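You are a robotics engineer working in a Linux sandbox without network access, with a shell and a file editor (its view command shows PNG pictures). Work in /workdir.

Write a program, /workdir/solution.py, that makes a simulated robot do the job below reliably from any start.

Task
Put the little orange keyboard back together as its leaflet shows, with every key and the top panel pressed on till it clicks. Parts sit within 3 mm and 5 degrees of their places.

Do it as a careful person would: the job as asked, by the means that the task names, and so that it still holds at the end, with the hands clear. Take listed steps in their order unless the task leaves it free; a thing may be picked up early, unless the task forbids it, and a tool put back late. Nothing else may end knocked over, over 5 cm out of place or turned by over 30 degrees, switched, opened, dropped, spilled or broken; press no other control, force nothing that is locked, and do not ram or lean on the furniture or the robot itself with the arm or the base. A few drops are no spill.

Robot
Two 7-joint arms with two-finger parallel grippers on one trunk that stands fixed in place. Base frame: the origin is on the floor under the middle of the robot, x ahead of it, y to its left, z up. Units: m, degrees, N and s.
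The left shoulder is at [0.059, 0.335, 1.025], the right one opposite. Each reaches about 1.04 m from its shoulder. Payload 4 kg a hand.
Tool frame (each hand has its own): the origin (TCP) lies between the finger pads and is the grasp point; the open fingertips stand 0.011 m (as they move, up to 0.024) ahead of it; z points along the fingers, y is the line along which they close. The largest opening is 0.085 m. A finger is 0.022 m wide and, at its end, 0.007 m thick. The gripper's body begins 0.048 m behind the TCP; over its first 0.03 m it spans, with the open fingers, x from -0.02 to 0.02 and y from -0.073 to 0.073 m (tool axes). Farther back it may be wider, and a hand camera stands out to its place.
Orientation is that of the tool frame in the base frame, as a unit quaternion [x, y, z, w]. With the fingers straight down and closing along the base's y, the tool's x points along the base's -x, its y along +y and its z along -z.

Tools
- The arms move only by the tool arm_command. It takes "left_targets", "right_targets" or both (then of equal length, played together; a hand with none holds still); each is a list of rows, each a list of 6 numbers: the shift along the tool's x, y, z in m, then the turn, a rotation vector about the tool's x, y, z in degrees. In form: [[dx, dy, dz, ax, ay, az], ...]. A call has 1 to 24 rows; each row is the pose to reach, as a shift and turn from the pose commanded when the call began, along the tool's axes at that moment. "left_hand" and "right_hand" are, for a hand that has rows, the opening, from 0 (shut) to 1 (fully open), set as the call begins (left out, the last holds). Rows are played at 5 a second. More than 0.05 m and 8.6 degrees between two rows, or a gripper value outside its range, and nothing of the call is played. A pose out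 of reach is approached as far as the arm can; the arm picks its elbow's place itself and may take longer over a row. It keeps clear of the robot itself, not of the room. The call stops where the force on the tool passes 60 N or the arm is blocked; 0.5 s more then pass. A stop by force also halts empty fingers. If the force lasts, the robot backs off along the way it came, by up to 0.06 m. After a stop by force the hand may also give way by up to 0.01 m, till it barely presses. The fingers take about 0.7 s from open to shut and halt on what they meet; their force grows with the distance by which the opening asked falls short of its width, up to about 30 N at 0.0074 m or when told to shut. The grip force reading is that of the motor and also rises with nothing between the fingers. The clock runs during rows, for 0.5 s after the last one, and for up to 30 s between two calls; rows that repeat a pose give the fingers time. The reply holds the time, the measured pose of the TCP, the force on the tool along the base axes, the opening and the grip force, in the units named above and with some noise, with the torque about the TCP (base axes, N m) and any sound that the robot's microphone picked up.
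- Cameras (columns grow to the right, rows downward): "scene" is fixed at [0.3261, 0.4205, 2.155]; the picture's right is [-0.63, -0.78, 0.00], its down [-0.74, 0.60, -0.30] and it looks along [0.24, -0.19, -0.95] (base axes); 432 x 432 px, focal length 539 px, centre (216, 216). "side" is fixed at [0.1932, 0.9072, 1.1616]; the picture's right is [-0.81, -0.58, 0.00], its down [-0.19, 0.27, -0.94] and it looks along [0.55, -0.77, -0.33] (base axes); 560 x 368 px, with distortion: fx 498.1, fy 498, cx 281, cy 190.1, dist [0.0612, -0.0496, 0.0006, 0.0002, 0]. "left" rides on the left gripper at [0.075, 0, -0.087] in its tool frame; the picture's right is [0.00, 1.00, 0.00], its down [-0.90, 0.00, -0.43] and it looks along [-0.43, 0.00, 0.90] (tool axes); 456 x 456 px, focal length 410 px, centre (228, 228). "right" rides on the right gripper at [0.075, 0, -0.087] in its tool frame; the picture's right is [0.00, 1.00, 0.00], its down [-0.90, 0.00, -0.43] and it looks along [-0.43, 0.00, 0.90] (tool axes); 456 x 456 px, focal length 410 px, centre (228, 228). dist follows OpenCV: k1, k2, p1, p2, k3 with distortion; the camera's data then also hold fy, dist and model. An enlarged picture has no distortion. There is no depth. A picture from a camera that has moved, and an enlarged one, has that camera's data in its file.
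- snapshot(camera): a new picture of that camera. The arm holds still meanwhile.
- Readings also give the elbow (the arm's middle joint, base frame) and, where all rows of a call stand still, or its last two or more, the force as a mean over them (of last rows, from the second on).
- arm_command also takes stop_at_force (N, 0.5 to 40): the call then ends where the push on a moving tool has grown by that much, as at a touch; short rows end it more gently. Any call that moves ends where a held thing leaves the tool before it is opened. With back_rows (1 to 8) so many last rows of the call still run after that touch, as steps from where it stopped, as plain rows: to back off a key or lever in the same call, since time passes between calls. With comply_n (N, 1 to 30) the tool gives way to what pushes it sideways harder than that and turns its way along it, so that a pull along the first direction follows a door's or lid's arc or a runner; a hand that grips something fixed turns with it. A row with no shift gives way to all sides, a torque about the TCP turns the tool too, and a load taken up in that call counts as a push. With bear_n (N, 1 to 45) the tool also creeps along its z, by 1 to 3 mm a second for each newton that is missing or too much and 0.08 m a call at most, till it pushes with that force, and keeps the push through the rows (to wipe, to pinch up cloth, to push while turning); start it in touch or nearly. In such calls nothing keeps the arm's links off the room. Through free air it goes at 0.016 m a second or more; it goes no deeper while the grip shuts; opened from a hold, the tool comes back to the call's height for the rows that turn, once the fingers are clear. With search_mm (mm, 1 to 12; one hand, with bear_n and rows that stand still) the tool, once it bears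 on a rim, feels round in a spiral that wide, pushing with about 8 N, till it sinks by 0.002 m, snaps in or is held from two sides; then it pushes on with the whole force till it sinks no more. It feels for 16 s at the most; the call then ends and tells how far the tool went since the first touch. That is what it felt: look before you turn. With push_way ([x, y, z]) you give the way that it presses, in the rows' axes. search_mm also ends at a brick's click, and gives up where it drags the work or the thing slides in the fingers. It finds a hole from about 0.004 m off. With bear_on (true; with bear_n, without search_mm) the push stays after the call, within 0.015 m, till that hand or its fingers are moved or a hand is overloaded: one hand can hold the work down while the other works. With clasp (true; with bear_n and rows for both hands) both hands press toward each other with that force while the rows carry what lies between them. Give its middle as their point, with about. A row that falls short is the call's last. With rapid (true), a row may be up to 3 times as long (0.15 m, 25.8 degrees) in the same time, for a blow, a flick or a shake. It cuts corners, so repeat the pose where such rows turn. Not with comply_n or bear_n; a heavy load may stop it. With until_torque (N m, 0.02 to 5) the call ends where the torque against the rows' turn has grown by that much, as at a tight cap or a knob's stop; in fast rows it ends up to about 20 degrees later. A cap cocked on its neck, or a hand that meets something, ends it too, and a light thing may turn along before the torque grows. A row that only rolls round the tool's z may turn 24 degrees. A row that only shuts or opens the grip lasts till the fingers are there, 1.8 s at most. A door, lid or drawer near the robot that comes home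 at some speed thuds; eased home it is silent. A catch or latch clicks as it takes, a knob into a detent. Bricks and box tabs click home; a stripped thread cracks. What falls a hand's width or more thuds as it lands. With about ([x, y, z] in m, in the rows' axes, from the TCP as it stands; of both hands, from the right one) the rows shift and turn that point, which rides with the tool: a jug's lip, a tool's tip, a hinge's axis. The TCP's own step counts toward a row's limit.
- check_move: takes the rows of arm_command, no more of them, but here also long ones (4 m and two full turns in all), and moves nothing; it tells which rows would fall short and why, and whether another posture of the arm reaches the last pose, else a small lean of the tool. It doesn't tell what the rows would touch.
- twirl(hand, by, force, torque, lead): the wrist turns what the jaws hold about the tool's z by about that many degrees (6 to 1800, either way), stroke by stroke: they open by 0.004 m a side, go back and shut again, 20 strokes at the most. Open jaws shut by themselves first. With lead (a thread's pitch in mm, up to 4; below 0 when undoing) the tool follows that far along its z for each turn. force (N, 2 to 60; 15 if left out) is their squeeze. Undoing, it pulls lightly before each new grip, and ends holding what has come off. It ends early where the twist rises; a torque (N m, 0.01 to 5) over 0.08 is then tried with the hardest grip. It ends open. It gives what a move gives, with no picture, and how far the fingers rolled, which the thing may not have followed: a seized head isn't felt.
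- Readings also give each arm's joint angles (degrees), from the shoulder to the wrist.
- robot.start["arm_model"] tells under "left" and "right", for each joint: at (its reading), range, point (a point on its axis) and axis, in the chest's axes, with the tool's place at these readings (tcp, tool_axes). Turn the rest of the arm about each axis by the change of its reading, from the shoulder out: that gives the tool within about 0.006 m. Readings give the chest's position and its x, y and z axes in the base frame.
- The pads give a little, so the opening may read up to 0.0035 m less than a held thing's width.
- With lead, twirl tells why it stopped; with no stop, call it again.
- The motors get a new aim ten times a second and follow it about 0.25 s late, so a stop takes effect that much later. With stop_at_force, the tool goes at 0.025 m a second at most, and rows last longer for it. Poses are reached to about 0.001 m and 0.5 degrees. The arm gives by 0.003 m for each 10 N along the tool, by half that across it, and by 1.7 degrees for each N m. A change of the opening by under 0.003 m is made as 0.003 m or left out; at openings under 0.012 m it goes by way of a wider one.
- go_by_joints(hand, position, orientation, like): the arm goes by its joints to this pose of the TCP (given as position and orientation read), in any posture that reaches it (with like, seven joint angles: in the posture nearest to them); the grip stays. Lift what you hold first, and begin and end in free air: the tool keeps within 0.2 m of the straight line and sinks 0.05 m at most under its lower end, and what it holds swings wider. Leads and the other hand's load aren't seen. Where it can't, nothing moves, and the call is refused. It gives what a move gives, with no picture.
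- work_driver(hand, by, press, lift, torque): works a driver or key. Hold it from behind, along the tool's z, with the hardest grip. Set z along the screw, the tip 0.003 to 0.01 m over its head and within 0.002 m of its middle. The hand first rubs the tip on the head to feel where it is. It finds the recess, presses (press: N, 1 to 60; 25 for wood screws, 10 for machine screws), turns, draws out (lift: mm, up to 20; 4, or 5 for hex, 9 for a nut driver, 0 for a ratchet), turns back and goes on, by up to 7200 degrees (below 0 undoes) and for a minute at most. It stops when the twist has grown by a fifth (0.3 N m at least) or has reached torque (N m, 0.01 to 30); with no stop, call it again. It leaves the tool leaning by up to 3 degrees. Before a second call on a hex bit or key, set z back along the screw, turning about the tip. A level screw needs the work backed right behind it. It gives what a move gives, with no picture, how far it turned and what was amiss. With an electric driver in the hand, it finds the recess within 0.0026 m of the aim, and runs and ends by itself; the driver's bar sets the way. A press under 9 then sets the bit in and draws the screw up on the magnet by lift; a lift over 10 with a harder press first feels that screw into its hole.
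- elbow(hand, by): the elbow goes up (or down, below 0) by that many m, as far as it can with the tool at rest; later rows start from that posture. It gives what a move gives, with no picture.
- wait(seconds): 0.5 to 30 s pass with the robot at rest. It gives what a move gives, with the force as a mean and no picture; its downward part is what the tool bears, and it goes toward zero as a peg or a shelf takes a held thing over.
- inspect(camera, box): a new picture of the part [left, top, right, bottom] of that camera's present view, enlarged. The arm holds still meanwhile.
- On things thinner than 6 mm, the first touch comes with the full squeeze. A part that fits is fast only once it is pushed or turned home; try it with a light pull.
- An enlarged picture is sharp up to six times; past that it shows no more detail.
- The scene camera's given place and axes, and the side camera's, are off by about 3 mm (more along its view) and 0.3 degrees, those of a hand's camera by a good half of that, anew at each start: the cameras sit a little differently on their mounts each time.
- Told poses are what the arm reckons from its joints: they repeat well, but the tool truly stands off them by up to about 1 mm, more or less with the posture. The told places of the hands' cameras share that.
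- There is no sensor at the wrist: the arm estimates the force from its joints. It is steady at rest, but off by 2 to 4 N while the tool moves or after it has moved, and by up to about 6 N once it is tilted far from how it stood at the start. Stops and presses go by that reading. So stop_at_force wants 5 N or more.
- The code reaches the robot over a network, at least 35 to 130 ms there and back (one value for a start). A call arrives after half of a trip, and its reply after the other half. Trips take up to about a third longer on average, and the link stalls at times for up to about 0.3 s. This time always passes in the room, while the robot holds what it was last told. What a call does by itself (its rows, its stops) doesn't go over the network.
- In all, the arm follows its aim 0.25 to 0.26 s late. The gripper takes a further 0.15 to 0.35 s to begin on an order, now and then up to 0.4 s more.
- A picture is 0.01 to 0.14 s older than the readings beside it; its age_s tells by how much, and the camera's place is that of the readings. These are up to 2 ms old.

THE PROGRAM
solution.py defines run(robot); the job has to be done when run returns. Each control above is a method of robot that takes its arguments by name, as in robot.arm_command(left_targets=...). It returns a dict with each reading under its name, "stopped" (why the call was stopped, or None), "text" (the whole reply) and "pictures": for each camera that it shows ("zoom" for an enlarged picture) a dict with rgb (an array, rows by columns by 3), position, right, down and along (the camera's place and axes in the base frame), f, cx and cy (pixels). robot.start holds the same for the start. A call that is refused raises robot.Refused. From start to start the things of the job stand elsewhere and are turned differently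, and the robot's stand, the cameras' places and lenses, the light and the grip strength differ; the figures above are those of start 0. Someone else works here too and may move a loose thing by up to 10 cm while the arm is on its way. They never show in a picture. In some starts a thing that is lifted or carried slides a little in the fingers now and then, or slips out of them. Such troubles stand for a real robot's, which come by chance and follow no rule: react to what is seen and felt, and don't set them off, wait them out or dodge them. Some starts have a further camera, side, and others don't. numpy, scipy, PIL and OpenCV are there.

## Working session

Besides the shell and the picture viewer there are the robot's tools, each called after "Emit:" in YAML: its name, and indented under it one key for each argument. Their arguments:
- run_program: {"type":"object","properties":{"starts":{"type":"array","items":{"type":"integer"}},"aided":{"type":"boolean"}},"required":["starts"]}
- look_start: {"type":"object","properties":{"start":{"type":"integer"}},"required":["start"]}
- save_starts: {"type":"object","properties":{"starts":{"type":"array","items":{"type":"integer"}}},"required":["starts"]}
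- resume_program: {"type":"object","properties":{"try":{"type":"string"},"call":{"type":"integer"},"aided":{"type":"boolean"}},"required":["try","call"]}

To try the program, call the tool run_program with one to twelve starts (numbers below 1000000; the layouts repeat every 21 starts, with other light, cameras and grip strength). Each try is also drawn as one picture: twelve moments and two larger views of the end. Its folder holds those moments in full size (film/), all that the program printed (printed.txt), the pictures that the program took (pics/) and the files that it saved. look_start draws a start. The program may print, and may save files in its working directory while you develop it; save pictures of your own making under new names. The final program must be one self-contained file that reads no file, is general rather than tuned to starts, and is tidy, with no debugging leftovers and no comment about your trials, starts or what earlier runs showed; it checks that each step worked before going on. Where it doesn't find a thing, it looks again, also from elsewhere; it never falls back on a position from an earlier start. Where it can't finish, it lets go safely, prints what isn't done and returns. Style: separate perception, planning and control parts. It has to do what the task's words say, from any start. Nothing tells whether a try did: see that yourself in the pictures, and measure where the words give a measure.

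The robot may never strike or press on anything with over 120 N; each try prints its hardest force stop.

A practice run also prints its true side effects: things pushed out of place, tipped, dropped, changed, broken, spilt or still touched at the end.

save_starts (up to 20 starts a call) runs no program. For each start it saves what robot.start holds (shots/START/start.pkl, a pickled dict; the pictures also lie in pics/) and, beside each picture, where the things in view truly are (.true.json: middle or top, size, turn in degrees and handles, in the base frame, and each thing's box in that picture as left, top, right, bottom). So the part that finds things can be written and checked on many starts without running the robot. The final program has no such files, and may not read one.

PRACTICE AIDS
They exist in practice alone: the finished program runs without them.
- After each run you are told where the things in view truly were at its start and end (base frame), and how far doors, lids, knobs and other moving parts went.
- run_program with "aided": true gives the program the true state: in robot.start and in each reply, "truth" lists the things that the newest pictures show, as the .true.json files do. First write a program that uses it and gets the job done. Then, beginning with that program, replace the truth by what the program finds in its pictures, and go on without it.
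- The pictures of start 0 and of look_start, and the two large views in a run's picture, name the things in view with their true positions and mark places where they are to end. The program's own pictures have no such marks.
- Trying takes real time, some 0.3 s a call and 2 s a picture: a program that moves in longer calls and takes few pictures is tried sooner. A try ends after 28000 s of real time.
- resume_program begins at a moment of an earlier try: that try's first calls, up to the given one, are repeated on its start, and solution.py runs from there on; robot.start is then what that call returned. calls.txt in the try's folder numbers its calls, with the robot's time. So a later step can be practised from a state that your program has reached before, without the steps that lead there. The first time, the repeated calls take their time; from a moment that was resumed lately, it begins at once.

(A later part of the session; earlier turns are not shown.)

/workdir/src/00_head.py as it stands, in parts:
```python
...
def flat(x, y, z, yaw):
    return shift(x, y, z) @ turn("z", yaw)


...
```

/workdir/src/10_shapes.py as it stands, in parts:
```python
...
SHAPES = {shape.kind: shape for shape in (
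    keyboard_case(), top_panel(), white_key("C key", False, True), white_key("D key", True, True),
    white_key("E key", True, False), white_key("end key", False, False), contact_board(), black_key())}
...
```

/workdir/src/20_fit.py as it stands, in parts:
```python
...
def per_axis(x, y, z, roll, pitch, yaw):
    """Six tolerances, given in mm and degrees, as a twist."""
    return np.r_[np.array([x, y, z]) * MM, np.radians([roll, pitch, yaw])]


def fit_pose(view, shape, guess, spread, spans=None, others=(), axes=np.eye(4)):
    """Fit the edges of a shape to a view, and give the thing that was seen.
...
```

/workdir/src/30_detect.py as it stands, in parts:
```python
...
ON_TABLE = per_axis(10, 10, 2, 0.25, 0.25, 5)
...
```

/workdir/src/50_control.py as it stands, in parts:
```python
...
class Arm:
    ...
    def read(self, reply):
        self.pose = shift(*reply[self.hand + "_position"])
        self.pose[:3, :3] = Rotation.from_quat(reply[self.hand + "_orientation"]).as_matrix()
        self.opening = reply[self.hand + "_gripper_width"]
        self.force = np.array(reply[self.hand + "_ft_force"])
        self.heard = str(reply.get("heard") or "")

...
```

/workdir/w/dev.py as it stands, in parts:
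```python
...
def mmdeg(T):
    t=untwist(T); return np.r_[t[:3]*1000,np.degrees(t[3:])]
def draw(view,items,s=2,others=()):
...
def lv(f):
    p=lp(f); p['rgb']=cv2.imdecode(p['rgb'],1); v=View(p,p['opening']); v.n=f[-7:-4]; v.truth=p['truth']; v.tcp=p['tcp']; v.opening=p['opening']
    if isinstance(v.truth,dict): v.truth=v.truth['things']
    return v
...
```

```bash
cd /workdir; cat src/35_bench.py src/40_plan.py
```

```text
class Ground:
    """A map of where the table has shown nothing but its bare top and the things of the job."""

    CELL = 4 * MM
    ORIGIN = WORK_MIDDLE - (0.4, 0.8)

    def __init__(self):
        self.open = np.zeros((200, 400), bool)
        self.distance = np.zeros(self.open.shape)

    def add(self, view, table_z, things):
        mask = colour_masks(view, table_z)["bare"]
        for thing in things:
            mask |= silhouette(view, thing.shape, thing.pose, 5)
        cells = self.ORIGIN + np.moveaxis(np.indices(self.open.shape), 0, -1) * self.CELL
        pixels = view.project(np.dstack([cells, np.full(self.open.shape, table_z)]))
        self.open |= view.shows(pixels) & (sample(mask.astype(np.float32), pixels) > 0.5)
        without_specks = cv2.morphologyEx(self.open.astype(np.uint8), cv2.MORPH_CLOSE, np.ones((3, 3), np.uint8))
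        self.distance = (cv2.distanceTransform(without_specks, cv2.DIST_L2, 5) - 1) * self.CELL

    def clearance(self, points):
        cells = ((points[:, :2] - self.ORIGIN) / self.CELL).round().astype(int).clip(0, np.array(self.open.shape) - 1)
        return self.distance[cells[:, 0], cells[:, 1]].min()


class Bench:
    """What is known of the table and of the things on it."""

    def __init__(self):
        self.table_z = None
        self.things = []
        self.assembly = SHAPES["case"]      # the case with the parts that are home
        self.ground = Ground()

    @property
    def case(self):
        return next((thing for thing in self.things if thing.kind == "case"), None)

    def family(self, kind):
        if kind == "case":
            return [self.assembly]
        return [SHAPES[name] for name in (WHITE_KEYS if kind in WHITE_KEYS else [kind])]

    def replace(self, old, new=None):
        self.things = [thing for thing in self.things if thing is not old] + [new] * (new is not None)

    def seat(self, shape, place):
        self.assembly = self.assembly.joined(shape.moved(place))
        self.replace(self.case, Thing(self.assembly, self.case.pose))

    def measure_height(self, view):
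        """Take the table's height from the size of the case in a view, if it shows there."""
        for z in USUAL_TABLE_HEIGHTS:
            for case in detect(view, z, [self.family("case")]):
                self.table_z = fit_pose(view, case.shape, case.pose, per_axis(10, 10, 30, 0.25, 0.25, 5)).pose[2, 3]
                return

    def see_again(self, view, thing):
        """The thing as the view shows it near its last place, or None."""
        spans = per_axis(8, 8, 0, 0, 0, 3)
        if thing.kind == "case":
            seen = fit_pose(view, thing.shape, thing.pose, ON_TABLE, spans)
        else:
            seen = identify(view, self.family(thing.kind), thing.pose, spans)
        return seen if seen.support > (0.9 if thing.shape.colour == "white" else 0.68) else None

    def take_in(self, view):
        """Bring all that the view shows up to date."""
        for thing in list(self.things):
            if view.shows(view.project(apply(thing.pose, thing.shape.points))).mean() > 0.9:
                self.replace(thing, self.see_again(view, thing))
        families = [self.family(kind) for kind in ("case", "panel", "C key", "board", "black key")]
        for new in detect(view, self.table_z, families, self.things):
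            for old in list(self.things):
                if new.covers(old.pose[:3, 3]) or old.kind == new.kind in ("case", "panel", "board", "end key"):
                    self.replace(old)
            if new.kind == "end key" and abs(yaw_of(new.pose)) > 90:
                new.pose = new.pose @ turn("z", 180)
            self.things.append(new)
        self.ground.add(view, self.table_z, self.things)

    def see_case(self, view, place, others=(), slack=5):
        """Measure the case around one of its places; slack is how far off it may be, in mm."""
        spread = per_axis(slack, slack, min(slack, 2), 0.3, 0.3, slack / 4)
        spans = per_axis(slack, slack, 0, 0, 0, slack / 4) if slack > 1 else None
        seen = fit_pose(view, self.assembly, self.case.pose, spread, spans, others, shift(*place[:3, 3]))
        log('   case', view.n, mmdeg(inverse(self.case.pose) @ seen.pose), seen.support)  #DBG
        if seen.support > 0.6:
            self.replace(self.case, seen)
        return seen.support > 0.6

    def see_at_place(self, view, shape, place):
        """A part as it sits at or just over its place; its pose is given from that place."""
        goal = self.case.pose @ place
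        seen = fit_pose(view, shape, goal @ shift(z=2 * MM), per_axis(2, 2, 4, 1, 3, 2), per_axis(3, 3, 6, 0, 0, 0),
                        [(self.assembly, self.case.pose)])
        seen.pose = inverse(goal) @ seen.pose
        log('   at place', view.n, mmdeg(seen.pose), seen.support)  #DBG
        return seen


class Held:
    """A part between the fingers, and where it sits there."""

    def __init__(self, view, shape, grip):
        """The view is taken with the fingers just shut and the part still at rest."""
        self.shape, self.grip = shape, grip
        seen = fit_pose(view, shape, view.tool @ inverse(grip.tool), per_axis(4, 3, 2.5, 0.4, 0.4, 1),
                        per_axis(6, 4, 0, 0, 0, 1), axes=grip.axes)
        self.in_hand, self.support = inverse(view.tool) @ seen.pose, seen.support
        log('   gripped', view.n, mmdeg(grip.tool @ self.in_hand), seen.support)  #DBG

    def see(self, view):
        """The part as the view shows it, or None. It can slide only along the pads."""
        guess, axes = view.tool @ self.in_hand, self.grip.axes
        seen = fit_pose(view, self.shape, guess, per_axis(1.5, 0.7, 1.5, 0.3, 1.5, 0.4), axes=axes)
        for pitch in (0, -6, 6, -14, 14) if seen.support < self.support - 0.08 else ():
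            slid = fit_pose(view, self.shape, guess @ axes @ turn("y", pitch) @ inverse(axes),
                            per_axis(8, 1, 5, 0.5, 5, 0.7), per_axis(10, 1, 4, 0, 3, 0), axes=axes)
            if slid.support > seen.support + 0.04:
                seen = slid
        log('   held', view.n, mmdeg(inverse(guess @ axes) @ seen.pose @ axes), seen.support)  #DBG
        if seen.support < 0.55:
            return None
        self.in_hand = inverse(view.tool) @ seen.pose
        return seen


# ======================================================================================
# Planning
# ======================================================================================

CAMERA_DOWN = 25.42     # at this tilt of the tool its camera looks straight down


def tool_at(point, heading, tilt, opening, lean=0.0):
    """The tool pose that has the fingertips' lowest edge at the point.

    The fingers point down and, by the tilt, toward the heading; the camera is on that side too.
    """
    attitude = turn("z", heading) @ turn("x", lean) @ turn("y", -tilt) @ turn("x", 180)
    return shift(*point) @ attitude @ shift(PAD_HALF, 0, -fingertip(opening))


def camera_at(x, y, z, heading=0.0, tilt=CAMERA_DOWN):
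    """The tool pose that has the camera at this place."""
    attitude = tool_at((0, 0, 0), heading, tilt, 0)
    attitude[:3, 3] = 0
    return shift(x, y, z) @ attitude @ shift(*-CAMERA_MOUNT[:3, 3])


def raised(pose, by):
    return shift(0, 0, by) @ pose


def grounded(pose, z):
    """The pose of a thing that rests on a level."""
    return flat(pose[0, 3], pose[1, 3], z, yaw_of(pose))


SHOULDERS = {"left": np.array([0.059, 0.335, 1.025]), "right": np.array([0.059, -0.335, 1.025])}
UPPER_ARM, FOREARM = 0.42, 0.315
STRETCH = 0.72          # the farthest that a wrist is asked to go from its shoulder
CARRY = 0.06            # parts are carried this high above the table
HOVER = 0.08            # and looked at from this far above the grip
ROOM = 2.5 * MM         # the fingers keep at least this far from other things


def within_reach(hand, tools, spare=0.0):
    """Whether the arm, with its elbow up, can take all of these tool poses."""
    for tool in tools:
        line = apply(tool, (0, 0, -WRIST_BACK)) - SHOULDERS[hand]
        length = np.linalg.norm(line)
        if not 0.3 < length < STRETCH - spare or abs(yaw_of(tool)) > 150:
            return False
        slope = np.arcsin(line[2] / length)
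        slope -= np.arccos((FOREARM ** 2 + length ** 2 - UPPER_ARM ** 2) / (2 * FOREARM * length))
        forearm = np.r_[line[:2] / np.linalg.norm(line[:2]) * np.cos(slope), np.sin(slope)]
        if forearm @ tool[:3, 2] < np.cos(np.radians(108)):
            return False
    return True


def along_lines(pairs):
    """Points at most 4 mm apart on the lines between pairs of points."""
    return np.vstack([np.linspace(a, b, int(np.linalg.norm(np.subtract(a, b)) / (4 * MM)) + 2) for a, b in pairs])


@functools.lru_cache(maxsize=None)
def hand_points(opening):
    body = np.array(block(-0.022, 0.022, -0.06, 0.06, -0.08, -0.048))
    return along_lines(pair for solid in finger_solids(opening) + [body] for pair in itertools.combinations(solid, 2))


@functools.lru_cache(maxsize=None)
def foot_points(shape):
    low, high = shape.low, shape.high
    return along_lines(loop(rectangle(low[0], high[0], low[1], high[1], 4 * MM)))


def clearance(points, things):
    """How far the points stay from the things, up to 2 cm; below zero if they reach into one."""
    least = 0.02
    for thing in things:
        local = apply(inverse(thing.pose), points)
        near = local[np.all((local > thing.shape.low - 0.02) & (local < thing.shape.high + 0.02), axis=1)]
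        for faces in thing.shape.faces if len(near) else ():
            least = min(least, (near @ faces[:, :3].T + faces[:, 3]).max(1).min())
    return least


def sweep_clearance(bench, thing, poses):
    """The room around a thing as it slides over the table through these poses."""
    points = np.vstack([apply(pose, foot_points(thing.shape)) for pose in poses])
    return min(bench.ground.clearance(points), clearance(points, [other for other in bench.things if other is not thing]))


class Grip:
    """A way to hold a part: axes at the fingertips, x along the pads, and the tool's tilt. Sizes in mm.

    With a skew the fingers come down turned by that much, and swing the part into line as they shut.
    """

    def __init__(self, point, heading, tilt, width, cost, gap=5.5, skew=0):
        self.axes, self.width, self.cost, self.skew = flat(*np.array(point) * MM, heading), width * MM, cost, skew
        self.tool = self.axes @ tool_at((0, 0, 0), 0, tilt, self.width)
        self.opening = ((width + 16 * np.sin(np.radians(abs(skew)))) / np.cos(np.radians(skew)) + 2 * gap) * MM
        self.swings = [self.axes @ turn("z", angle) @ inverse(self.axes)
                       for angle in np.linspace(0, skew, abs(skew) // 4 + 1)]


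@functools.lru_cache(maxsize=None)
def grips(kind):
    """The grips that leave the fingers room at a part's place in the case, the best first."""
    if kind == "board":
        found = [Grip((x, 0, 3.2), 0, tilt, 13, abs(skew) / 20 + abs(x + 20) / 30 + abs(tilt - 45) / 5, skew=skew)
                 for x in (-20, -38, 0, -55) for tilt in (45, 50) for skew in range(-55, 56, 5)]
    elif kind == "panel":
        found = [Grip((0, -back * side, 7.5), 90 * side, tilt, 55.6, back / 20 + abs(tilt - 42) / 8)
                 for side in (-1, 1) for back in (10, 30, 45) for tilt in (30, 35, 40, 45, 50, 55)]
    else:
        black = kind == "black key"
        spots = (-28, -12, 4) if black else (-30, -46, -56) if kind == "end key" else (-46, -56)
        found = [Grip((x, 0, 14 if black else 10.5), 0, tilt, 11 if black else 22.2,
                      number + (tilt - 40) / 10 + (5.5 - gap), gap)
                 for number, x in enumerate(spots) for tilt in (40, 45, 50, 55) for gap in (5.5, 3.5)]
    return sorted(found, key=lambda grip: grip.cost)


def stations(kind):
    """Where a held part pauses on its way down, as shifts from its place; at the last it is let go."""
    heights = {"board": (34, 12, 1), "black key": (30, 13, 5.5), "panel": (22, 14, 4)}.get(kind, (30, 19, 5))
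    poses = [shift(z=height * MM) for height in heights]
    if kind == "panel":
        poses[0] = shift(x=-55 * MM) @ poses[0]
    return poses


class Pick:
    """Which hand takes a thing how, and to which place of the case it goes."""

    def __init__(self, thing, about, grip, hand, place, room):
        self.thing, self.about, self.grip, self.hand, self.place, self.room = thing, about, grip, hand, place, room
        self.merit = min(room, 2 * ROOM) / MM - grip.cost

    def tool(self, pose):
        return pose @ self.about @ self.grip.swings[-1] @ self.grip.tool


def ways_round(kind):
    return [np.eye(4), turn("z", 180)] if kind == "board" else [np.eye(4)]


def hands_for(grip, goal, kind, spare=0.0):
    """The hands that can set a part on its goal with this grip."""
    tools = [goal @ station @ grip.tool for station in stations(kind)]
    return [hand for hand in SHOULDERS if within_reach(hand, tools, spare)]


def plan_pick(bench, thing, place, pose=None, spare=0.0):
    """The best way to take a thing to a place of the case, as it lies or if it lay at the pose; or None."""
    pose = grounded(thing.pose, bench.table_z) if pose is None else pose
    others = [other for other in bench.things if other is not thing]
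    best = None
    for grip, about in itertools.product(grips(thing.kind), ways_round(thing.kind)):
        if best and best.merit > 2 * ROOM / MM - grip.cost:
            break
        tool = pose @ about @ grip.swings[-1] @ grip.tool
        hands = [hand for hand in SHOULDERS if within_reach(hand, (tool, raised(tool, HOVER)), spare)]
        choices = [(hand, place @ way) for way in ways_round(thing.kind) if hands
                   for hand in hands_for(grip, bench.case.pose @ place @ way, thing.kind) if hand in hands]
        if choices:
            room = clearance(apply(tool, hand_points(grip.opening)), others)
            if grip.skew:
                room = min(room, sweep_clearance(bench, thing, [pose @ about @ swing for swing in grip.swings]))
            hand, turned = min(choices, key=lambda choice: np.linalg.norm(SHOULDERS[choice[0]] - tool[:3, 3]))
            pick = Pick(thing, about, grip, hand, turned, room)
            best = pick if best is None or pick.merit > best.merit else best
    return best


def plan_touch(axes, opening, hands, ends=()):
    """A hand and its tool pose for touching down at the axes, and sliding on to the ends; or None."""
    for tilt, hand in itertools.product((30, 40, 48, 55), hands):
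        tools = [pose @ tool_at((0, 0, 0), 0, tilt, opening) for pose in (axes, raised(axes, 0.05), *ends)]
        if within_reach(hand, tools, spare=0.005):
            return hand, tools[0]
    return None


def press_spots(kind):
    """Where to press a part home, in its own axes: first where that should do, then over each of its pegs."""
    spots = {"black key": [(-6, 0, 25.9), (18, 0, 25.9), (-32, 0, 25.9)],
             "panel": [(8, 2, 16.5), (8, 78, 16.5), (-16, -78, 16.5)]}.get(kind, [(-46, 0, 16), (60, 0, 16)])
    return [shift(*np.array(spot) * MM) for spot in spots]


DRAG_OPENING = 0.06
DRAG_SPOTS = {"board": flat(0, 0, 11 * MM, 90), "panel": shift(-13 * MM, 0, 16.5 * MM),
              "case": shift(72 * MM, 0, DECK_Z * MM)}


def plan_drag(bench, thing, is_good, cell):
    """The shortest clear way to slide a thing to a pose that is good, as a hand, its tool pose and shifts."""
    pose = grounded(thing.pose, bench.table_z)
    axes = pose @ DRAG_SPOTS[thing.kind]
    if abs(yaw_of(axes)) > 90:
        axes = axes @ turn("z", 180)
    hands = sorted(SHOULDERS, key=lambda hand: np.linalg.norm(SHOULDERS[hand] - axes[:3, 3]))
    needed = min(2 * ROOM, sweep_clearance(bench, thing, [pose]) - MM)
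    offsets = [np.array([x, y, 0]) * cell for x in range(-14, 4) for y in range(-12, 13) if x or y]
    for offset in sorted(offsets, key=np.linalg.norm):
        if sweep_clearance(bench, thing, [shift(*offset) @ pose]) < 2 * ROOM or not is_good(shift(*offset) @ pose):
            continue
        for legs in ([offset], [offset * (0, 1, 0), offset * (1, 0, 0)], [offset * (1, 0, 0), offset * (0, 1, 0)]):
            corners = np.cumsum([np.zeros(3)] + legs, axis=0)
            poses = [shift(*point) @ pose for point in along_lines(zip(corners, corners[1:]))]
            touch = plan_touch(axes, DRAG_OPENING, hands, [shift(*corner) @ axes for corner in corners])
            if touch and sweep_clearance(bench, thing, poses) > needed:
                return (*touch, legs)
    return None


def bare_spot(bench, hand):
    """Axes on the bare table, well clear of everything, that the hand can touch."""
    spots = [np.array([x, y, bench.table_z]) for x in np.arange(0.54, 0.85, 0.02) for y in np.arange(-0.5, 0.7, 0.02)]
    middle = (bench.case.pose[:3, 3] + SHOULDERS[hand] * (0, 1, 0) + bench.case.pose[:3, 3] * (1, 0, 1)) / 2
    for spot in sorted(spots, key=lambda spot: np.linalg.norm(spot - middle)):
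        tool = tool_at(spot, 0, 40, 0)
        if (bench.ground.clearance(spot[None]) > 0.025 and within_reach(hand, [tool])
                and clearance(apply(raised(tool, -0.005), hand_points(0.0)), bench.things) > 0.015):
            return tool
    return None
```

```bash
cd /workdir; cat src/50_control.py src/60_job.py src/90_run.py; cat w/dbg.py w/build.py w/dev.py
```

```text
# ======================================================================================
# Control
# ======================================================================================

class Trouble(Exception):
    """A step did not work out."""


UP = np.array([0.0, 0.0, 1.0])


class Arm:
    """One arm with its gripper and its camera."""

    def __init__(self, robot, hand):
        self.robot, self.hand = robot, hand
        self.side = 1 if hand == "left" else -1
        self.table_z = None     # the table's height as this arm feels it
        self.read(robot.start)

    def read(self, reply):
        self.pose = shift(*reply[self.hand + "_position"])
        self.pose[:3, :3] = Rotation.from_quat(reply[self.hand + "_orientation"]).as_matrix()
        self.opening = reply[self.hand + "_gripper_width"]
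        self.force = np.array(reply[self.hand + "_ft_force"])
        self.heard = str(reply.get("heard") or "")

    @property
    def tip(self):
        """The middle of the fingertips' lowest edge."""
        return apply(self.pose, (-PAD_HALF, 0, fingertip(self.opening)))

    def play(self, steps, opening=None, **options):
        """Send one call; steps are poses relative to the tool. Tells whether it ran to its end."""
        rows = [untwist(step) for step in steps]
        options[self.hand + "_targets"] = [[*map(float, row[:3]), *map(float, np.degrees(row[3:]))] for row in rows]
        if opening is not None:
            options[self.hand + "_hand"] = float(np.clip(opening / WIDEST, 0, 1))
        reply = self.robot.arm_command(**options)
        self.read(reply)
        if self.heard or reply["stopped"] or 'short' in reply['text']: log('      !', reply['time'], self.heard, str(reply["stopped"])[:110], [l[:150] for l in reply['text'].splitlines() if 'short' in l])  #DBG
        return not reply["stopped"]

    def move(self, *goals, opening=None, stride=0.04, **options):
        """Go through the goals in straight lines, easing in and out. Tells whether nothing stopped it."""
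        start, poses = self.pose, []
        for origin, goal in zip((start,) + goals, goals):
            step = untwist(inverse(origin) @ goal)
            count = int(max(np.linalg.norm(step[:3]) / stride, np.degrees(np.linalg.norm(step[3:])) / 7))
            strides = np.ones(1) if count == 0 else np.r_[0.5, np.ones(count), 0.5, 0.15]
            poses += [blend(origin, goal, share) for share in strides.cumsum() / strides.sum()]
        for first in range(0, len(poses), 24):
            batch = poses[first:first + 24]
            if not self.play([inverse(start) @ pose for pose in batch], opening, **options):
                return False
            start, opening = batch[-1], None
        return True

    def miss(self, goal):
        """How far the hand is from a goal; a degree counts as a millimetre."""
        step = untwist(inverse(goal) @ self.pose)
        return max(np.linalg.norm(step[:3]), np.degrees(np.linalg.norm(step[3:])) * MM)

    def reach(self, *goals, **options):
        """Move through free air, and make sure of having got there."""
        if not self.move(*goals, **options) or self.miss(goals[-1]) > 1.5 * MM and not self.move(goals[-1]):
            raise Trouble(f"the {self.hand} arm was stopped on its way")
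        if self.miss(goals[-1]) > 4 * MM:
            raise Trouble(f"the {self.hand} arm fell short")

    def travel(self, goal, level, opening=None):
        """Go to the goal with the TCP above a level, turning by way of straight ahead."""
        start, end = (raised(pose, max(level - pose[2, 3], 0)) for pose in (self.pose, goal))
        if start[2, 3] > self.pose[2, 3] + 0.01:
            self.reach(start)
        goals = [end, goal] if end[2, 3] > goal[2, 3] else [goal]
        if abs(yaw_of(end) - yaw_of(start)) > 120:
            between = blend(*(pose @ turn("z", 0) for pose in (start, end)), 0.5)
            between[:3, :3] = tool_at((0, 0, 0), (yaw_of(start) + yaw_of(end)) / 2, 35, 0)[:3, :3]
            goals.insert(0, between)
        self.reach(*goals, opening=opening)

    def nudge(self, offset, rows=1, opening=None, **options):
        """Shift the commanded pose along the base axes, also while the tool is pressed against something."""
        local = self.pose[:3, :3].T @ offset
        return self.play([shift(*local * (row + 1) / rows) for row in range(rows)], opening, **options)

    def set_opening(self, opening):
        self.play([np.eye(4)], opening)

    def look(self):
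        return View(self.robot.snapshot(camera=self.hand)["pictures"][self.hand], self.opening)

    def park(self, level):
        self.travel(camera_at(0.47, 0.5 * self.side, 1.15), level)

    def turn_camera_outward(self):
        """Half a turn of the wrist, the way that keeps its last joint within range."""
        place = (0.48, 0.36 * self.side, max(self.pose[2, 3], 1.02))
        self.reach(tool_at(place, -90 * self.side, 0, WIDEST), opening=WIDEST)
        self.park(place[2])

    def touch_down(self, depth):
        """Go straight down by that much at most. Tells whether the fingers came to rest on something."""
        floor = self.pose[2, 3] - depth
        for _ in range(3):
            if self.move(raised(self.pose, floor - self.pose[2, 3]), stop_at_force=6):
                return False
            height = self.pose[2, 3]
            self.nudge(-1.5 * MM * UP)
            if height - self.pose[2, 3] < 0.9 * MM:
                return True
        return False

    def press(self, at_rest):
        """Press down in rising steps, with no push sideways, till a click is heard. Tells whether it was."""
        ahead = turn("z", yaw_of(self.pose))[:3, 0]
        for push in (12, 20, 27, 34, 41, 47, 51):
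            if CLICKED(self.heard):
                break
            felt = self.force - at_rest
            down = np.clip(push - felt[2], 0, 10) * 0.26 * MM
            if not self.nudge(-down * (UP + 0.25 * ahead) + felt * (1, 1, 0) * 0.12 * MM):
                break
            log('     press', push, self.force - at_rest, self.tip * 1000)  #DBG
        return CLICKED(self.heard)

    def drag(self, legs):
        """Slide what lies under the fingertips along these shifts."""
        for leg in legs:
            rows = int(np.linalg.norm(leg) / 0.012) + 2
            way = [float(part) for part in -self.pose[2, :3]]
            if not self.nudge(leg, min(rows, 24), bear_n=12, push_way=way):
                break


def CLICKED(heard):
    return "snap" in heard or "click" in heard


# ======================================================================================
# The job
# ======================================================================================

SURVEY_HEIGHT = 0.45
SURVEY_SPOTS = [(0.74, 0.08), (0.74, 0.28), (0.74, 0.48), (0.74, -0.12), (0.74, -0.32),
                (0.60, -0.32), (0.60, -0.12), (0.60, 0.08), (0.60, 0.28), (0.60, 0.48),
                (0.80, 0.56), (0.83, 0.38), (0.80, 0.18), (0.80, -0.2), (0.82, -0.42)]
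TRIES = 8


class Job:
    def __init__(self, robot):
        self.arms = {hand: Arm(robot, hand) for hand in SHOULDERS}
        self.arm = None         # the arm at work; the other is parked
        self.bench = Bench()
        self.held = None
        self.to_do = [(kind, place) for kind, places in LEAFLET for place in places]

    @property
    def travel_level(self):
        return (self.bench.table_z or max(USUAL_TABLE_HEIGHTS)) + 0.11

    def use(self, hand):
        if self.arm not in (None, self.arms[hand]):
            self.arm.park(self.travel_level)
        self.arm = self.arms[hand]
        return self.arm

    # ---- looking ----

    def look_down(self, x, y, height=SURVEY_HEIGHT):
        """A picture from above a spot, or from as near to it as an arm gets."""
        z = (self.bench.table_z or USUAL_TABLE_HEIGHTS[0]) + height
        hands = sorted(SHOULDERS, key=lambda hand: abs(SHOULDERS[hand][1] - y) - 0.3 * (self.arm is self.arms[hand]))
        for back, hand in itertools.product(np.arange(0, 0.3, 0.03), hands):
            tool = camera_at(x - back, y, z, tilt=CAMERA_DOWN + np.degrees(np.arctan(back / height)) / 2)
            if within_reach(hand, [tool]):
                self.use(hand).travel(tool, self.travel_level, WIDEST)
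                return self.arm.look()
        raise Trouble("no arm can look at the spot")

    def missing(self):
        """The kinds of which fewer things are known than the job still needs."""
        needed = ["case"] + [kind for kind, _ in self.to_do]
        known = [thing.kind for thing in self.bench.things]
        return [kind for kind in needed if known.count(kind) < needed.count(kind)]

    def survey(self, spots, enough):
        for x, y in spots:
            view = self.look_down(x, y)
            if self.bench.table_z is None:
                self.bench.measure_height(view)
            if self.bench.table_z is not None:
                self.bench.take_in(view)
            log('survey', view.n, x, y, self.missing())  #DBG
            if enough():
                return

    def search(self, kind, near):
        """Look for a thing that isn't where it was, from there outward."""
        spots = [tuple(near[:2] - (0.03, 0))] + sorted(SURVEY_SPOTS, key=lambda spot: np.linalg.norm(spot - near[:2]))
        self.survey(spots, lambda: kind not in self.missing())

    def feel_table(self, hand):
        """Touch the bare table, to know its height as this arm reckons it."""
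        arm, tool = self.use(hand), bare_spot(self.bench, hand)
        if tool is None:
            raise Trouble("no bare spot on the table")
        arm.travel(raised(tool, 0.03), self.travel_level, 0)
        touched = arm.touch_down(0.045)
        height = arm.tip[2]
        arm.nudge(0.03 * UP, 2)
        if not touched or abs(height - self.bench.table_z) > 0.01:
            raise Trouble("the table isn't where it was seen")
        arm.table_z = height
        log('table', hand, height * 1000, self.bench.table_z * 1000, arm.tip)  #DBG

    def arm_for(self, hand):
        if self.arms[hand].table_z is None:
            self.feel_table(hand)
        return self.use(hand)

    def look_again(self, thing):
        """A picture from where the hand is. If the thing isn't where it was, search for it and start over."""
        view = self.arm.look()
        seen = self.bench.see_again(view, thing)
        log('   again', view.n, thing.kind, seen and (seen.kind, mmdeg(inverse(thing.pose) @ seen.pose), round(seen.support, 2)))  #DBG
        self.bench.replace(thing, seen)
        if seen is None:
            self.search(thing.kind, thing.pose[:3, 3])
        if seen is None or seen.kind != thing.kind or abs(wrap(yaw_of(seen.pose) - yaw_of(thing.pose))) > 10:
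            raise Trouble(f"the {thing.kind} doesn't lie as it did")
        return seen

    # ---- sliding things within reach ----

    def slide(self, thing, is_good, cell):
        plan = plan_drag(self.bench, thing, is_good, cell)
        if plan is None:
            return False
        hand, tool, legs = plan
        log('drag', thing.kind, hand, np.array(legs) * 1000)  #DBG
        arm = self.arm_for(hand)
        from_thing = inverse(grounded(thing.pose, self.bench.table_z)) @ tool
        arm.travel(raised(tool, 0.13), self.travel_level, DRAG_OPENING)
        thing = self.look_again(thing)
        tool = grounded(thing.pose, arm.table_z) @ from_thing
        arm.reach(raised(tool, 0.03))
        if arm.touch_down(0.035) and arm.miss(tool) < 4 * MM:
            start = arm.pose
            arm.drag(legs)
            thing.pose = shift(*(arm.pose - start)[:2, 3]) @ thing.pose
        arm.nudge(0.04 * UP, 2)
        self.bench.take_in(self.look_down(*thing.pose[:2, 3], 0.36))
        return True

    def bring_case_within_reach(self, kind, place):
        def is_good(case, spare=0.004):
            return any(hands_for(grip, case @ place @ way, kind, spare) for grip in grips(kind) for way in ways_round(kind))

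        if not is_good(self.bench.case.pose, 0) and not self.slide(self.bench.case, is_good, 8 * MM):
            raise Trouble(f"the {kind}'s place is out of reach")

    def choose(self, kind, place):
        """Plan the taking of a part of this kind, after sliding one within reach if need be."""
        for _ in range(4):
            for wanted in ("case", kind):
                if not any(thing.kind == wanted for thing in self.bench.things):
                    self.search(wanted, np.r_[WORK_MIDDLE, 0])
                if not any(thing.kind == wanted for thing in self.bench.things):
                    raise Trouble(f"no {wanted} is to be seen")
            self.bring_case_within_reach(kind, place)
            goal = self.bench.case.pose @ place
            things = [thing for thing in self.bench.things if thing.kind == kind]
            picks = [pick for pick in (plan_pick(self.bench, thing, place) for thing in things) if pick]
            best = max(picks, default=None, key=lambda pick: pick.merit - 15 * np.linalg.norm((pick.thing.pose - goal)[:2, 3]))
            if best and best.room > ROOM or not things:
                break

            def is_good(pose):
                pick = plan_pick(self.bench, things[0], place, pose, spare=0.02)
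                return pick is not None and pick.room > 2 * ROOM

            if kind not in DRAG_SPOTS or not self.slide(things[0], is_good, 0.02):
                break
        if best is None:
            raise Trouble(f"no {kind} can be taken")
        return best

    # ---- taking a part ----

    def take(self, pick):
        arm, grip, thing = self.arm_for(pick.hand), pick.grip, pick.thing
        log('take', thing.kind, thing.pose[:3, 3] * 1000, yaw_of(thing.pose), pick.hand, 'cost', grip.cost, 'skew', grip.skew, grip.axes[:3, 3] * 1000, 'room', pick.room * 1000)  #DBG
        arm.travel(raised(pick.tool(grounded(thing.pose, arm.table_z)), HOVER), self.travel_level, grip.opening)
        thing = self.look_again(thing)
        tool = pick.tool(grounded(thing.pose, arm.table_z))
        arm.reach(raised(tool, 0.03))
        arrived = arm.move(tool, stop_at_force=8) and (arm.miss(tool) < MM or arm.move(tool, stop_at_force=8))
        view = arm.look()
        seen = fit_pose(view, thing.shape, thing.pose, per_axis(3, 3, 2, 0.4, 0.4, 1), per_axis(3, 3, 0, 0, 0, 1))
        log('   between', view.n, arrived, mmdeg(inverse(tool) @ arm.pose), mmdeg(inverse(thing.pose) @ seen.pose), seen.support)  #DBG
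        if not arrived or seen.support < 0.8 * thing.support:
            arm.reach(raised(arm.pose, HOVER))
            self.look_again(thing)
            raise Trouble(f"the {thing.kind} didn't come between the fingers")
        self.bench.replace(thing)
        arm.set_opening(0)
        self.held = Held(arm.look(), thing.shape, grip)
        if abs(arm.opening - grip.width) > 2.5 * MM or self.held.support < 0.6:
            self.held = None
            arm.set_opening(grip.opening)
            self.search(thing.kind, thing.pose[:3, 3])
            raise Trouble(f"the grip on the {thing.kind} failed")

    # ---- setting it on its pegs ----

    def check_hold(self):
        if abs(self.arm.opening - self.held.grip.width) > 3 * MM:
            raise Trouble(f"the {self.held.shape.kind} left the fingers")

    def carry(self, goal):
        """Lift the held part and bring it over the goal, turning it only once it is under way."""
        arm, level = self.arm, self.arm.table_z + CARRY
        start = raised(arm.pose, level - (arm.pose @ self.held.in_hand)[2, 3])
        end = raised(goal, level - goal[2, 3]) @ inverse(self.held.in_hand)
        arm.move(start, stride=0.02)
        self.check_hold()
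        goals = [shift(*(end - start)[:3, 3] / 2) @ start] if abs(yaw_of(end) - yaw_of(start)) > 30 else []
        arm.move(*goals, end, stride=0.03)
        self.check_hold()

    def sight(self, place, slack):
        """The pose of the held part and that of its place, from one picture."""
        view = self.arm.look()
        part = self.held.see(view)
        if part is None:
            raise Trouble(f"the {self.held.shape.kind} isn't to be seen in the fingers")
        if not self.bench.see_case(view, place, [(part.shape, part.pose)], slack):
            raise Trouble("the case isn't where it was")
        log('   rel', mmdeg(inverse(self.bench.case.pose @ place) @ part.pose))  #DBG
        return part.pose, self.bench.case.pose @ place

    def set_on_pegs(self, place):
        arm, kind = self.arm, self.held.shape.kind
        path = stations(kind)
        self.carry(self.bench.case.pose @ place @ path[0])
        part, goal = self.sight(place, 6)
        for station in path[kind in ("panel", "board"):]:
            arm.move(goal @ station @ inverse(part) @ arm.pose, stop_at_force=8)
            self.check_hold()
            part, goal = self.sight(place, 1)
        arm.set_opening(self.held.grip.width + 4 * MM)
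        self.held = None
        arm.reach(raised(arm.pose, 0.03))

    def inspect(self, shape, place):
        """The part at its place, as seen from above."""
        view = self.look_down(*(self.bench.case.pose @ place)[:2, 3], 0.26)
        if not self.bench.see_case(view, place, [(shape, self.bench.case.pose @ place)], 8):
            raise Trouble("the case isn't where it was")
        return self.bench.see_at_place(view, shape, place)

    def press_home(self, shape, place):
        for spot in press_spots(shape.kind):
            hands = sorted(SHOULDERS, key=lambda hand: self.arms[hand] is not self.arm)
            touch = plan_touch(grounded(self.bench.case.pose, self.arm.table_z) @ place @ spot, 0, hands)
            if touch is None:
                continue
            arm, tool = self.arm_for(touch[0]), touch[1]
            arm.travel(raised(tool, 0.014), self.travel_level - 0.02, 0)
            at_rest = arm.force
            touched = arm.touch_down(0.02)
            log('   touch', touched, (arm.pose - tool)[:3, 3] * 1000)  #DBG
            clicked = touched and arm.press(at_rest)
            log('   pressed', clicked, (arm.pose - tool)[:3, 3] * 1000)  #DBG
            arm.nudge(0.035 * UP, 3)
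            if clicked:
                return
        raise Trouble(f"the {shape.kind} didn't click")

    def fit_part(self, kind, place):
        pick = self.choose(kind, place)
        self.take(pick)
        self.set_on_pegs(pick.place)
        self.inspect(SHAPES[kind], place)
        if kind != "board":
            self.press_home(SHAPES[kind], place)
            self.inspect(SHAPES[kind], place)
        self.bench.seat(SHAPES[kind], place)

    def assemble(self):
        for arm in self.arms.values():
            arm.turn_camera_outward()
        self.survey(SURVEY_SPOTS, lambda: not self.missing())
        while self.to_do:
            for attempt in range(TRIES):
                try:
                    self.fit_part(*self.to_do[0])
                    break
                except Trouble as trouble:
                    log('TROUBLE', trouble)  #DBG
                    if attempt == 2 or self.held:
                        raise
            self.to_do.pop(0)

    def clear_hands(self):
        if self.arm:
            self.arm.park(self.travel_level)


def run(robot):
    job = Job(robot)
    try:
        job.assemble()
    except Trouble as trouble:
        print(f"Not finished: {trouble}. Still to be put on: {', '.join(kind for kind, _ in job.to_do)}.")
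    job.clear_hands()
import pickle, time
np.set_printoptions(precision=2, suppress=True, linewidth=170)
def mmdeg(T):
    t = untwist(T); return np.r_[t[:3] * 1000, np.degrees(t[3:])]
def log(*a):
    print(*[('%.3f' % x if isinstance(x, (float, np.floating)) else x) for x in a])
_look = Arm.look
_n = [0]
def _dbg_look(self):
    reply = self.robot.snapshot(camera=self.hand)
    _n[0] += 1
    pic = dict(reply["pictures"][self.hand]); pic['opening'] = self.opening; pic['truth'] = reply.get('truth'); pic['tcp'] = self.pose
    rgb = pic['rgb']; pic['rgb'] = cv2.imencode('.png', rgb)[1]
    pickle.dump(pic, open('v%03d.pkl' % _n[0], 'wb'))
    v = View(reply["pictures"][self.hand], self.opening); v.n = _n[0]
    return v
Arm.look = _dbg_look
import sys,glob,re
# usage: build.py [final] [extra.py]
final='final' in sys.argv
src=''.join(open(f).read() for f in sorted(glob.glob('/workdir/src/[0-9]*.py')))
if final:
    src=''.join(l for l in src.splitlines(True) if not l.rstrip().endswith('#DBG'))
else:
    src+='\n\n'+open('/workdir/w/dbg.py').read()
    for f in sys.argv[1:]: src+='\n\n'+open('/workdir/w/'+f).read()
compile(src,'s','exec'); open('/workdir/solution.py','w').write(src); print(len(src.splitlines()),'lines')
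import sys,pickle,glob,json,time,os
_src=''.join(open(f).read() for f in sorted(glob.glob('/workdir/src/[0-8]*.py')))
exec(compile(_src,'/workdir/w/_all.py','exec')); open('/workdir/w/_all.py','w').write(_src)
np.set_printoptions(precision=2,suppress=True,linewidth=170)
sys.path.insert(0,'/workdir/w')
from mont import mont
def lp(f): return pickle.load(open(f,'rb'))
def mmdeg(T):
    t=untwist(T); return np.r_[t[:3]*1000,np.degrees(t[3:])]
def draw(view,items,s=2,others=()):
    im=cv2.resize(view.rgb[...,::-1].astype(np.uint8),None,fx=s,fy=s,interpolation=cv2.INTER_CUBIC)
    for shape,pose in items:
        m=EdgeModel(view,shape,pose,others)
        if len(m.points)<2: continue
        off,clear,_=m.measure(pose,1.5)
        for p,o,c in zip(m.lay(pose)[0],off,clear):
            cv2.circle(im,tuple(np.round(((p+.5)*s-.5)*8).astype(int)),9,(0,255,0) if c>.3 and abs(o)<1.2 else (0,0,255),-1,cv2.LINE_AA,3)
    cs,_=cv2.findContours(cv2.resize(view.free,None,fx=s,fy=s,interpolation=0),cv2.RETR_LIST,cv2.CHAIN_APPROX_NONE); cv2.drawContours(im,cs,-1,(255,120,0),1)
    return im
def lv(f):
    p=lp(f); p['rgb']=cv2.imdecode(p['rgb'],1); v=View(p,p['opening']); v.n=f[-7:-4]; v.truth=p['truth']; v.tcp=p['tcp']; v.opening=p['opening']
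    if isinstance(v.truth,dict): v.truth=v.truth['things']
    return v
def rectify(v,pose,z,xr,yr,s=5,grid=10):
    X,Y=np.meshgrid(np.arange(xr[1],xr[0],-1/s),np.arange(yr[1],yr[0],-1/s),indexing='ij')
    P=apply(pose,np.dstack([X,Y,np.full_like(X,z)])/1000)
    px=v.project(P).astype(np.float32); im=cv2.remap(v.rgb,px[...,0],px[...,1],cv2.INTER_CUBIC).clip(0,255).astype(np.uint8)[...,::-1].copy()
    for x in range(int(np.ceil(xr[0]/grid))*grid,xr[1],grid):
        for y in range(int(np.ceil(yr[0]/grid))*grid,yr[1],grid):
            cv2.drawMarker(im,(int((yr[1]-y)*s),int((xr[1]-x)*s)),(255,255,0) if x and y else (0,0,255),0,5)
    return im
def optshape(mk,q,obs,iters=5,prior=1.0,spread=None,reach=2.5):
    q=np.array(q,float);n=len(q);q0=q.copy(); spread=ON_TABLE if spread is None else spread
    obs=[(v,P,P) for v,P in obs]
    for it in range(iters):
        sh=mk(q); D=[]
        for i in range(n):
            s2=mk(q+np.eye(n)[i]*0.002); s3=mk(q-np.eye(n)[i]*0.002)
            D.append((s2.points-sh.points)/0.002 if len(s2.points)==len(sh.points) else (sh.points-s3.points)/0.002)
        A=np.eye(n)*prior;b=prior*(q0-q);R=[];SU=[]
        for j,(v,P,P0) in enumerate(obs):
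            f=fit_pose(v,sh,flat(P[0,3],P[1,3],P0[2,3],yaw_of(P)),spread); P=f.pose; obs[j]=(v,P,P0); SU.append(f.support)
            m=EdgeModel(v,sh,P); o,c,S=m.measure(P,reach)
            idx=[np.argmin(np.linalg.norm(sh.points-p,axis=1)) for p in m.points]
            J=np.stack([(S[:,:3]*d[idx]).sum(1) for d in D],1); w=c/(1+(o/0.8)**2)
            N=S.T@(S*w[:,None])+np.diag(1/spread**2); K=S.T@(J*w[:,None]); Ni=np.linalg.inv(N)
            A+=J.T@(J*w[:,None])-K.T@Ni@K; b+=J.T@(w*o)-K.T@Ni@(S.T@(w*o)-untwist(inverse(flat(P[0,3],P[1,3],P0[2,3],yaw_of(P)))@P)/spread**2); R.append(np.sqrt(np.average(o**2,weights=c)))
        q=q+np.linalg.solve(A,b); print(q,'rms %.2f sup %.2f z %.1f'%(np.mean(R),np.mean(SU),np.mean([(P[2,3]-P0[2,3]) for v,P,P0 in obs])*1000))
    return q,[(v,P) for v,P,_ in obs]
def log(*a): print(*[('%.3f' % x if isinstance(x, (float, np.floating)) else x) for x in a])
```

```bash
cd /workdir; ls runs/013_start0 runs/004_start0 runs/011_start1| head -150; cat runs/013_start0/printed.txt
```

```text
runs/004_start0:
b0.pkl
b0.png
b0_z0.pkl
b0_z0.png
b0_z1.pkl
b0_z1.png
b0_z2.pkl
b0_z2.png
b0_z3.pkl
b0_z3.png
b1.pkl
b1.png
b1_z0.pkl
b1_z0.png
b1_z1.pkl
b1_z1.png
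b1_z2.pkl
b1_z2.png
b1_z3.pkl
b1_z3.png
c0.pkl
c0.png
c0_z0.pkl
c0_z0.png
c0_z1.pkl
c0_z1.png
c0_z2.pkl
c0_z2.png
c0_z3.pkl
c0_z3.png
c1.pkl
c1.png
c1_z0.pkl
c1_z0.png
c1_z1.pkl
c1_z1.png
c1_z2.pkl
c1_z2.png
c1_z3.pkl
c1_z3.png
c2.pkl
c2.png
c2_z0.pkl
c2_z0.png
c2_z1.pkl
c2_z1.png
c2_z2.pkl
c2_z2.png
c2_z3.pkl
c2_z3.png
c3.pkl
c3.png
c3_z0.pkl
c3_z0.png
c3_z1.pkl
c3_z1.png
c3_z2.pkl
c3_z2.png
c3_z3.pkl
c3_z3.png
calls.txt
film
film.png
k0.pkl
k0.png
k0_z.pkl
k0_z.png
k1.pkl
k1.png
k1_z.pkl
k1_z.png
k2.pkl
k2.png
k2_z.pkl
k2_z.png
pics
printed.txt
solution.py
w0.pkl
w0.png
w0_z0.pkl
w0_z0.png
w0_z1.pkl
w0_z1.png
w0_z2.pkl
w0_z2.png
w0_z3.pkl
w0_z3.png

runs/011_start1:
calls.txt
film
film.png
pics
printed.txt
solution.py
v001.pkl
v002.pkl
v003.pkl
v004.pkl
v005.pkl
v006.pkl
v007.pkl
v008.pkl
v009.pkl
v010.pkl
v011.pkl
v012.pkl

runs/013_start0:
calls.txt
film
film.png
pics
printed.txt
solution.py
v001.pkl
v002.pkl
v003.pkl
v004.pkl
v005.pkl
v006.pkl
v007.pkl
v008.pkl
v009.pkl
v010.pkl
v011.pkl
v012.pkl
v013.pkl
v014.pkl
v015.pkl
v016.pkl
v017.pkl
survey 1 0.740 0.080 ['board', 'black key', 'black key', 'black key', 'black key', 'black key', 'C key', 'C key', 'D key', 'D key', 'D key', 'E key', 'E key', 'end key', 'panel']
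survey 2 0.740 0.280 ['black key', 'black key', 'black key', 'black key', 'black key', 'C key', 'C key', 'D key', 'D key', 'D key', 'E key', 'E key', 'panel']
survey 3 0.740 0.480 ['black key', 'black key', 'black key', 'black key', 'black key', 'C key', 'C key', 'D key', 'D key', 'D key', 'E key', 'E key', 'panel']
survey 4 0.740 -0.120 ['black key', 'black key', 'black key', 'black key', 'black key']
survey 5 0.740 -0.320 []
      ! 52.500  stopped in row 3 (left hand): the force on the tool changed by as much as was asked; the commanded pose now li []
table left 739.867 738.442 [0.6  0.3  0.77]
take board [875.77 377.3  739.77] 86.903 left cost 1.500 skew -30 [-20.    0.    3.2] room 20.000
   again 6 board ('board', array([ 0.14,  2.59, -1.46, -0.  , -0.1 ,  0.04]), np.float64(0.76))
   between 7 True [-0.21 -0.09 -0.71  0.13 -0.2  -0.23] [-0.53 -0.14  0.19 -0.01  0.1  -0.02] 0.746
   gripped 8 [ 0.09  0.09 -0.81  0.03 -0.17 -1.03] 0.553
survey 9 0.843 0.378 []
TROUBLE the grip on the board failed
take board [885.38 374.39 737.26] 56.280 left cost 0.000 skew 0 [-20.    0.    3.2] room 20.000
   again 10 board ('board', array([-0.58,  3.09, -0.49, -0.01,  0.04,  0.1 ]), np.float64(0.81))
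   between 11 True [ 0.54  0.02  0.33 -0.17  0.01  0.51] [-0.76 -0.3   1.56 -0.01  0.04 -0.15] 0.775
   gripped 12 [-0.53  0.4   0.43  0.03 -0.26 -0.15] 0.583
survey 13 0.852 0.376 []
TROUBLE the grip on the board failed
take board [884.65 374.97 737.64] 55.789 left cost 0.000 skew 0 [-20.    0.    3.2] room 20.000
   again 14 board ('board', array([-1.14,  1.43, -0.09, -0.01,  0.05,  0.03]), np.float64(0.83))
   between 15 True [ 0.53  0.64 -1.23  0.03  0.15  0.04] [ 0.12  0.74  0.86  0.   -0.03 -0.06] 0.759
   gripped 16 [ 0.3   0.53 -0.6   0.   -0.18  0.41] 0.577
survey 17 0.853 0.375 []
TROUBLE the grip on the board failed
Not finished: the grip on the board failed. Still to be put on: board, black key, black key, black key, black key, black key, C key, C key, D key, D key, D key, E key, E key, end key, panel.
```

View /workdir/start0/pics/000_scene.png

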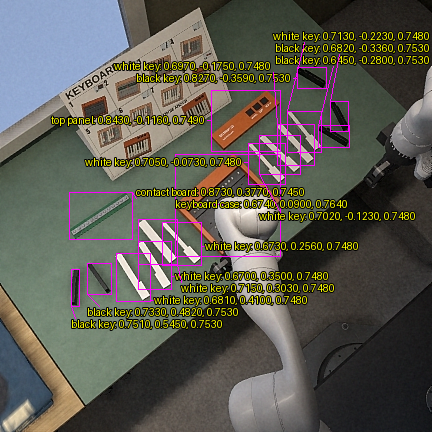

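```bash
cd /workdir; cat w/mont.py; rm -f w/a.png; cat > w/t6.py <<'E'
exec(open('/workdir/w/dev.py').read())
ims=[]
sh=SHAPES['board']
for n,g in ((6,flat(.8758,.3773,.7395,86.9)),(7,flat(.8735,.3773,.7385,86.9)),(11,flat(.883,.376,.7385,56.3)),(12,flat(.883,.376,.7385,56.3))):
    v=lv('runs/013_start0/v%03d.pkl'%n)
    t=fit_pose(v,sh,g,ON_TABLE,per_axis(8,8,0,0,0,3)); print(n,mmdeg(t.pose),t.support)
    ims.append(draw(v,[(sh,t.pose)],2))
cv2.imwrite('w/a.png',np.vstack([np.hstack(ims[:2]),np.hstack(ims[2:])]))
E
python3 w/t6.py
```

```text
import sys,cv2,numpy as np
def mont(files,cols,out,scale=1.0,label=True):
    ims=[cv2.imread(f) if isinstance(f,str) else f for f in files]
    ims=[cv2.resize(i,None,fx=scale,fy=scale,interpolation=cv2.INTER_AREA if scale<1 else cv2.INTER_CUBIC) for i in ims]
    h=max(i.shape[0] for i in ims);w=max(i.shape[1] for i in ims)
    rows=(len(ims)+cols-1)//cols
    M=np.zeros((rows*h,cols*w,3),np.uint8)
    for k,i in enumerate(ims):
        r,c=divmod(k,cols);M[r*h:r*h+i.shape[0],c*w:c*w+i.shape[1]]=i
        if label and isinstance(files[k],str): cv2.putText(M,files[k][-28:],(c*w+3,r*h+12),0,0.4,(0,255,255),1)
    cv2.imwrite(out,M)
if __name__=='__main__':
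    mont(sys.argv[4:],int(sys.argv[2]),sys.argv[1],float(sys.argv[3]))
6 [873.21 377.59 737.9    0.06  -0.06  86.94] 0.7735628139995341
7 [873.27 377.03 738.63  -0.03   0.04  86.92] 0.7658383613421482
11 [882.26 374.76 738.55  -0.03   0.05  56.25] 0.7654918324194411
12 [882.28 374.85 738.72  -0.02   0.03  55.84] 0.7251194253365159
```

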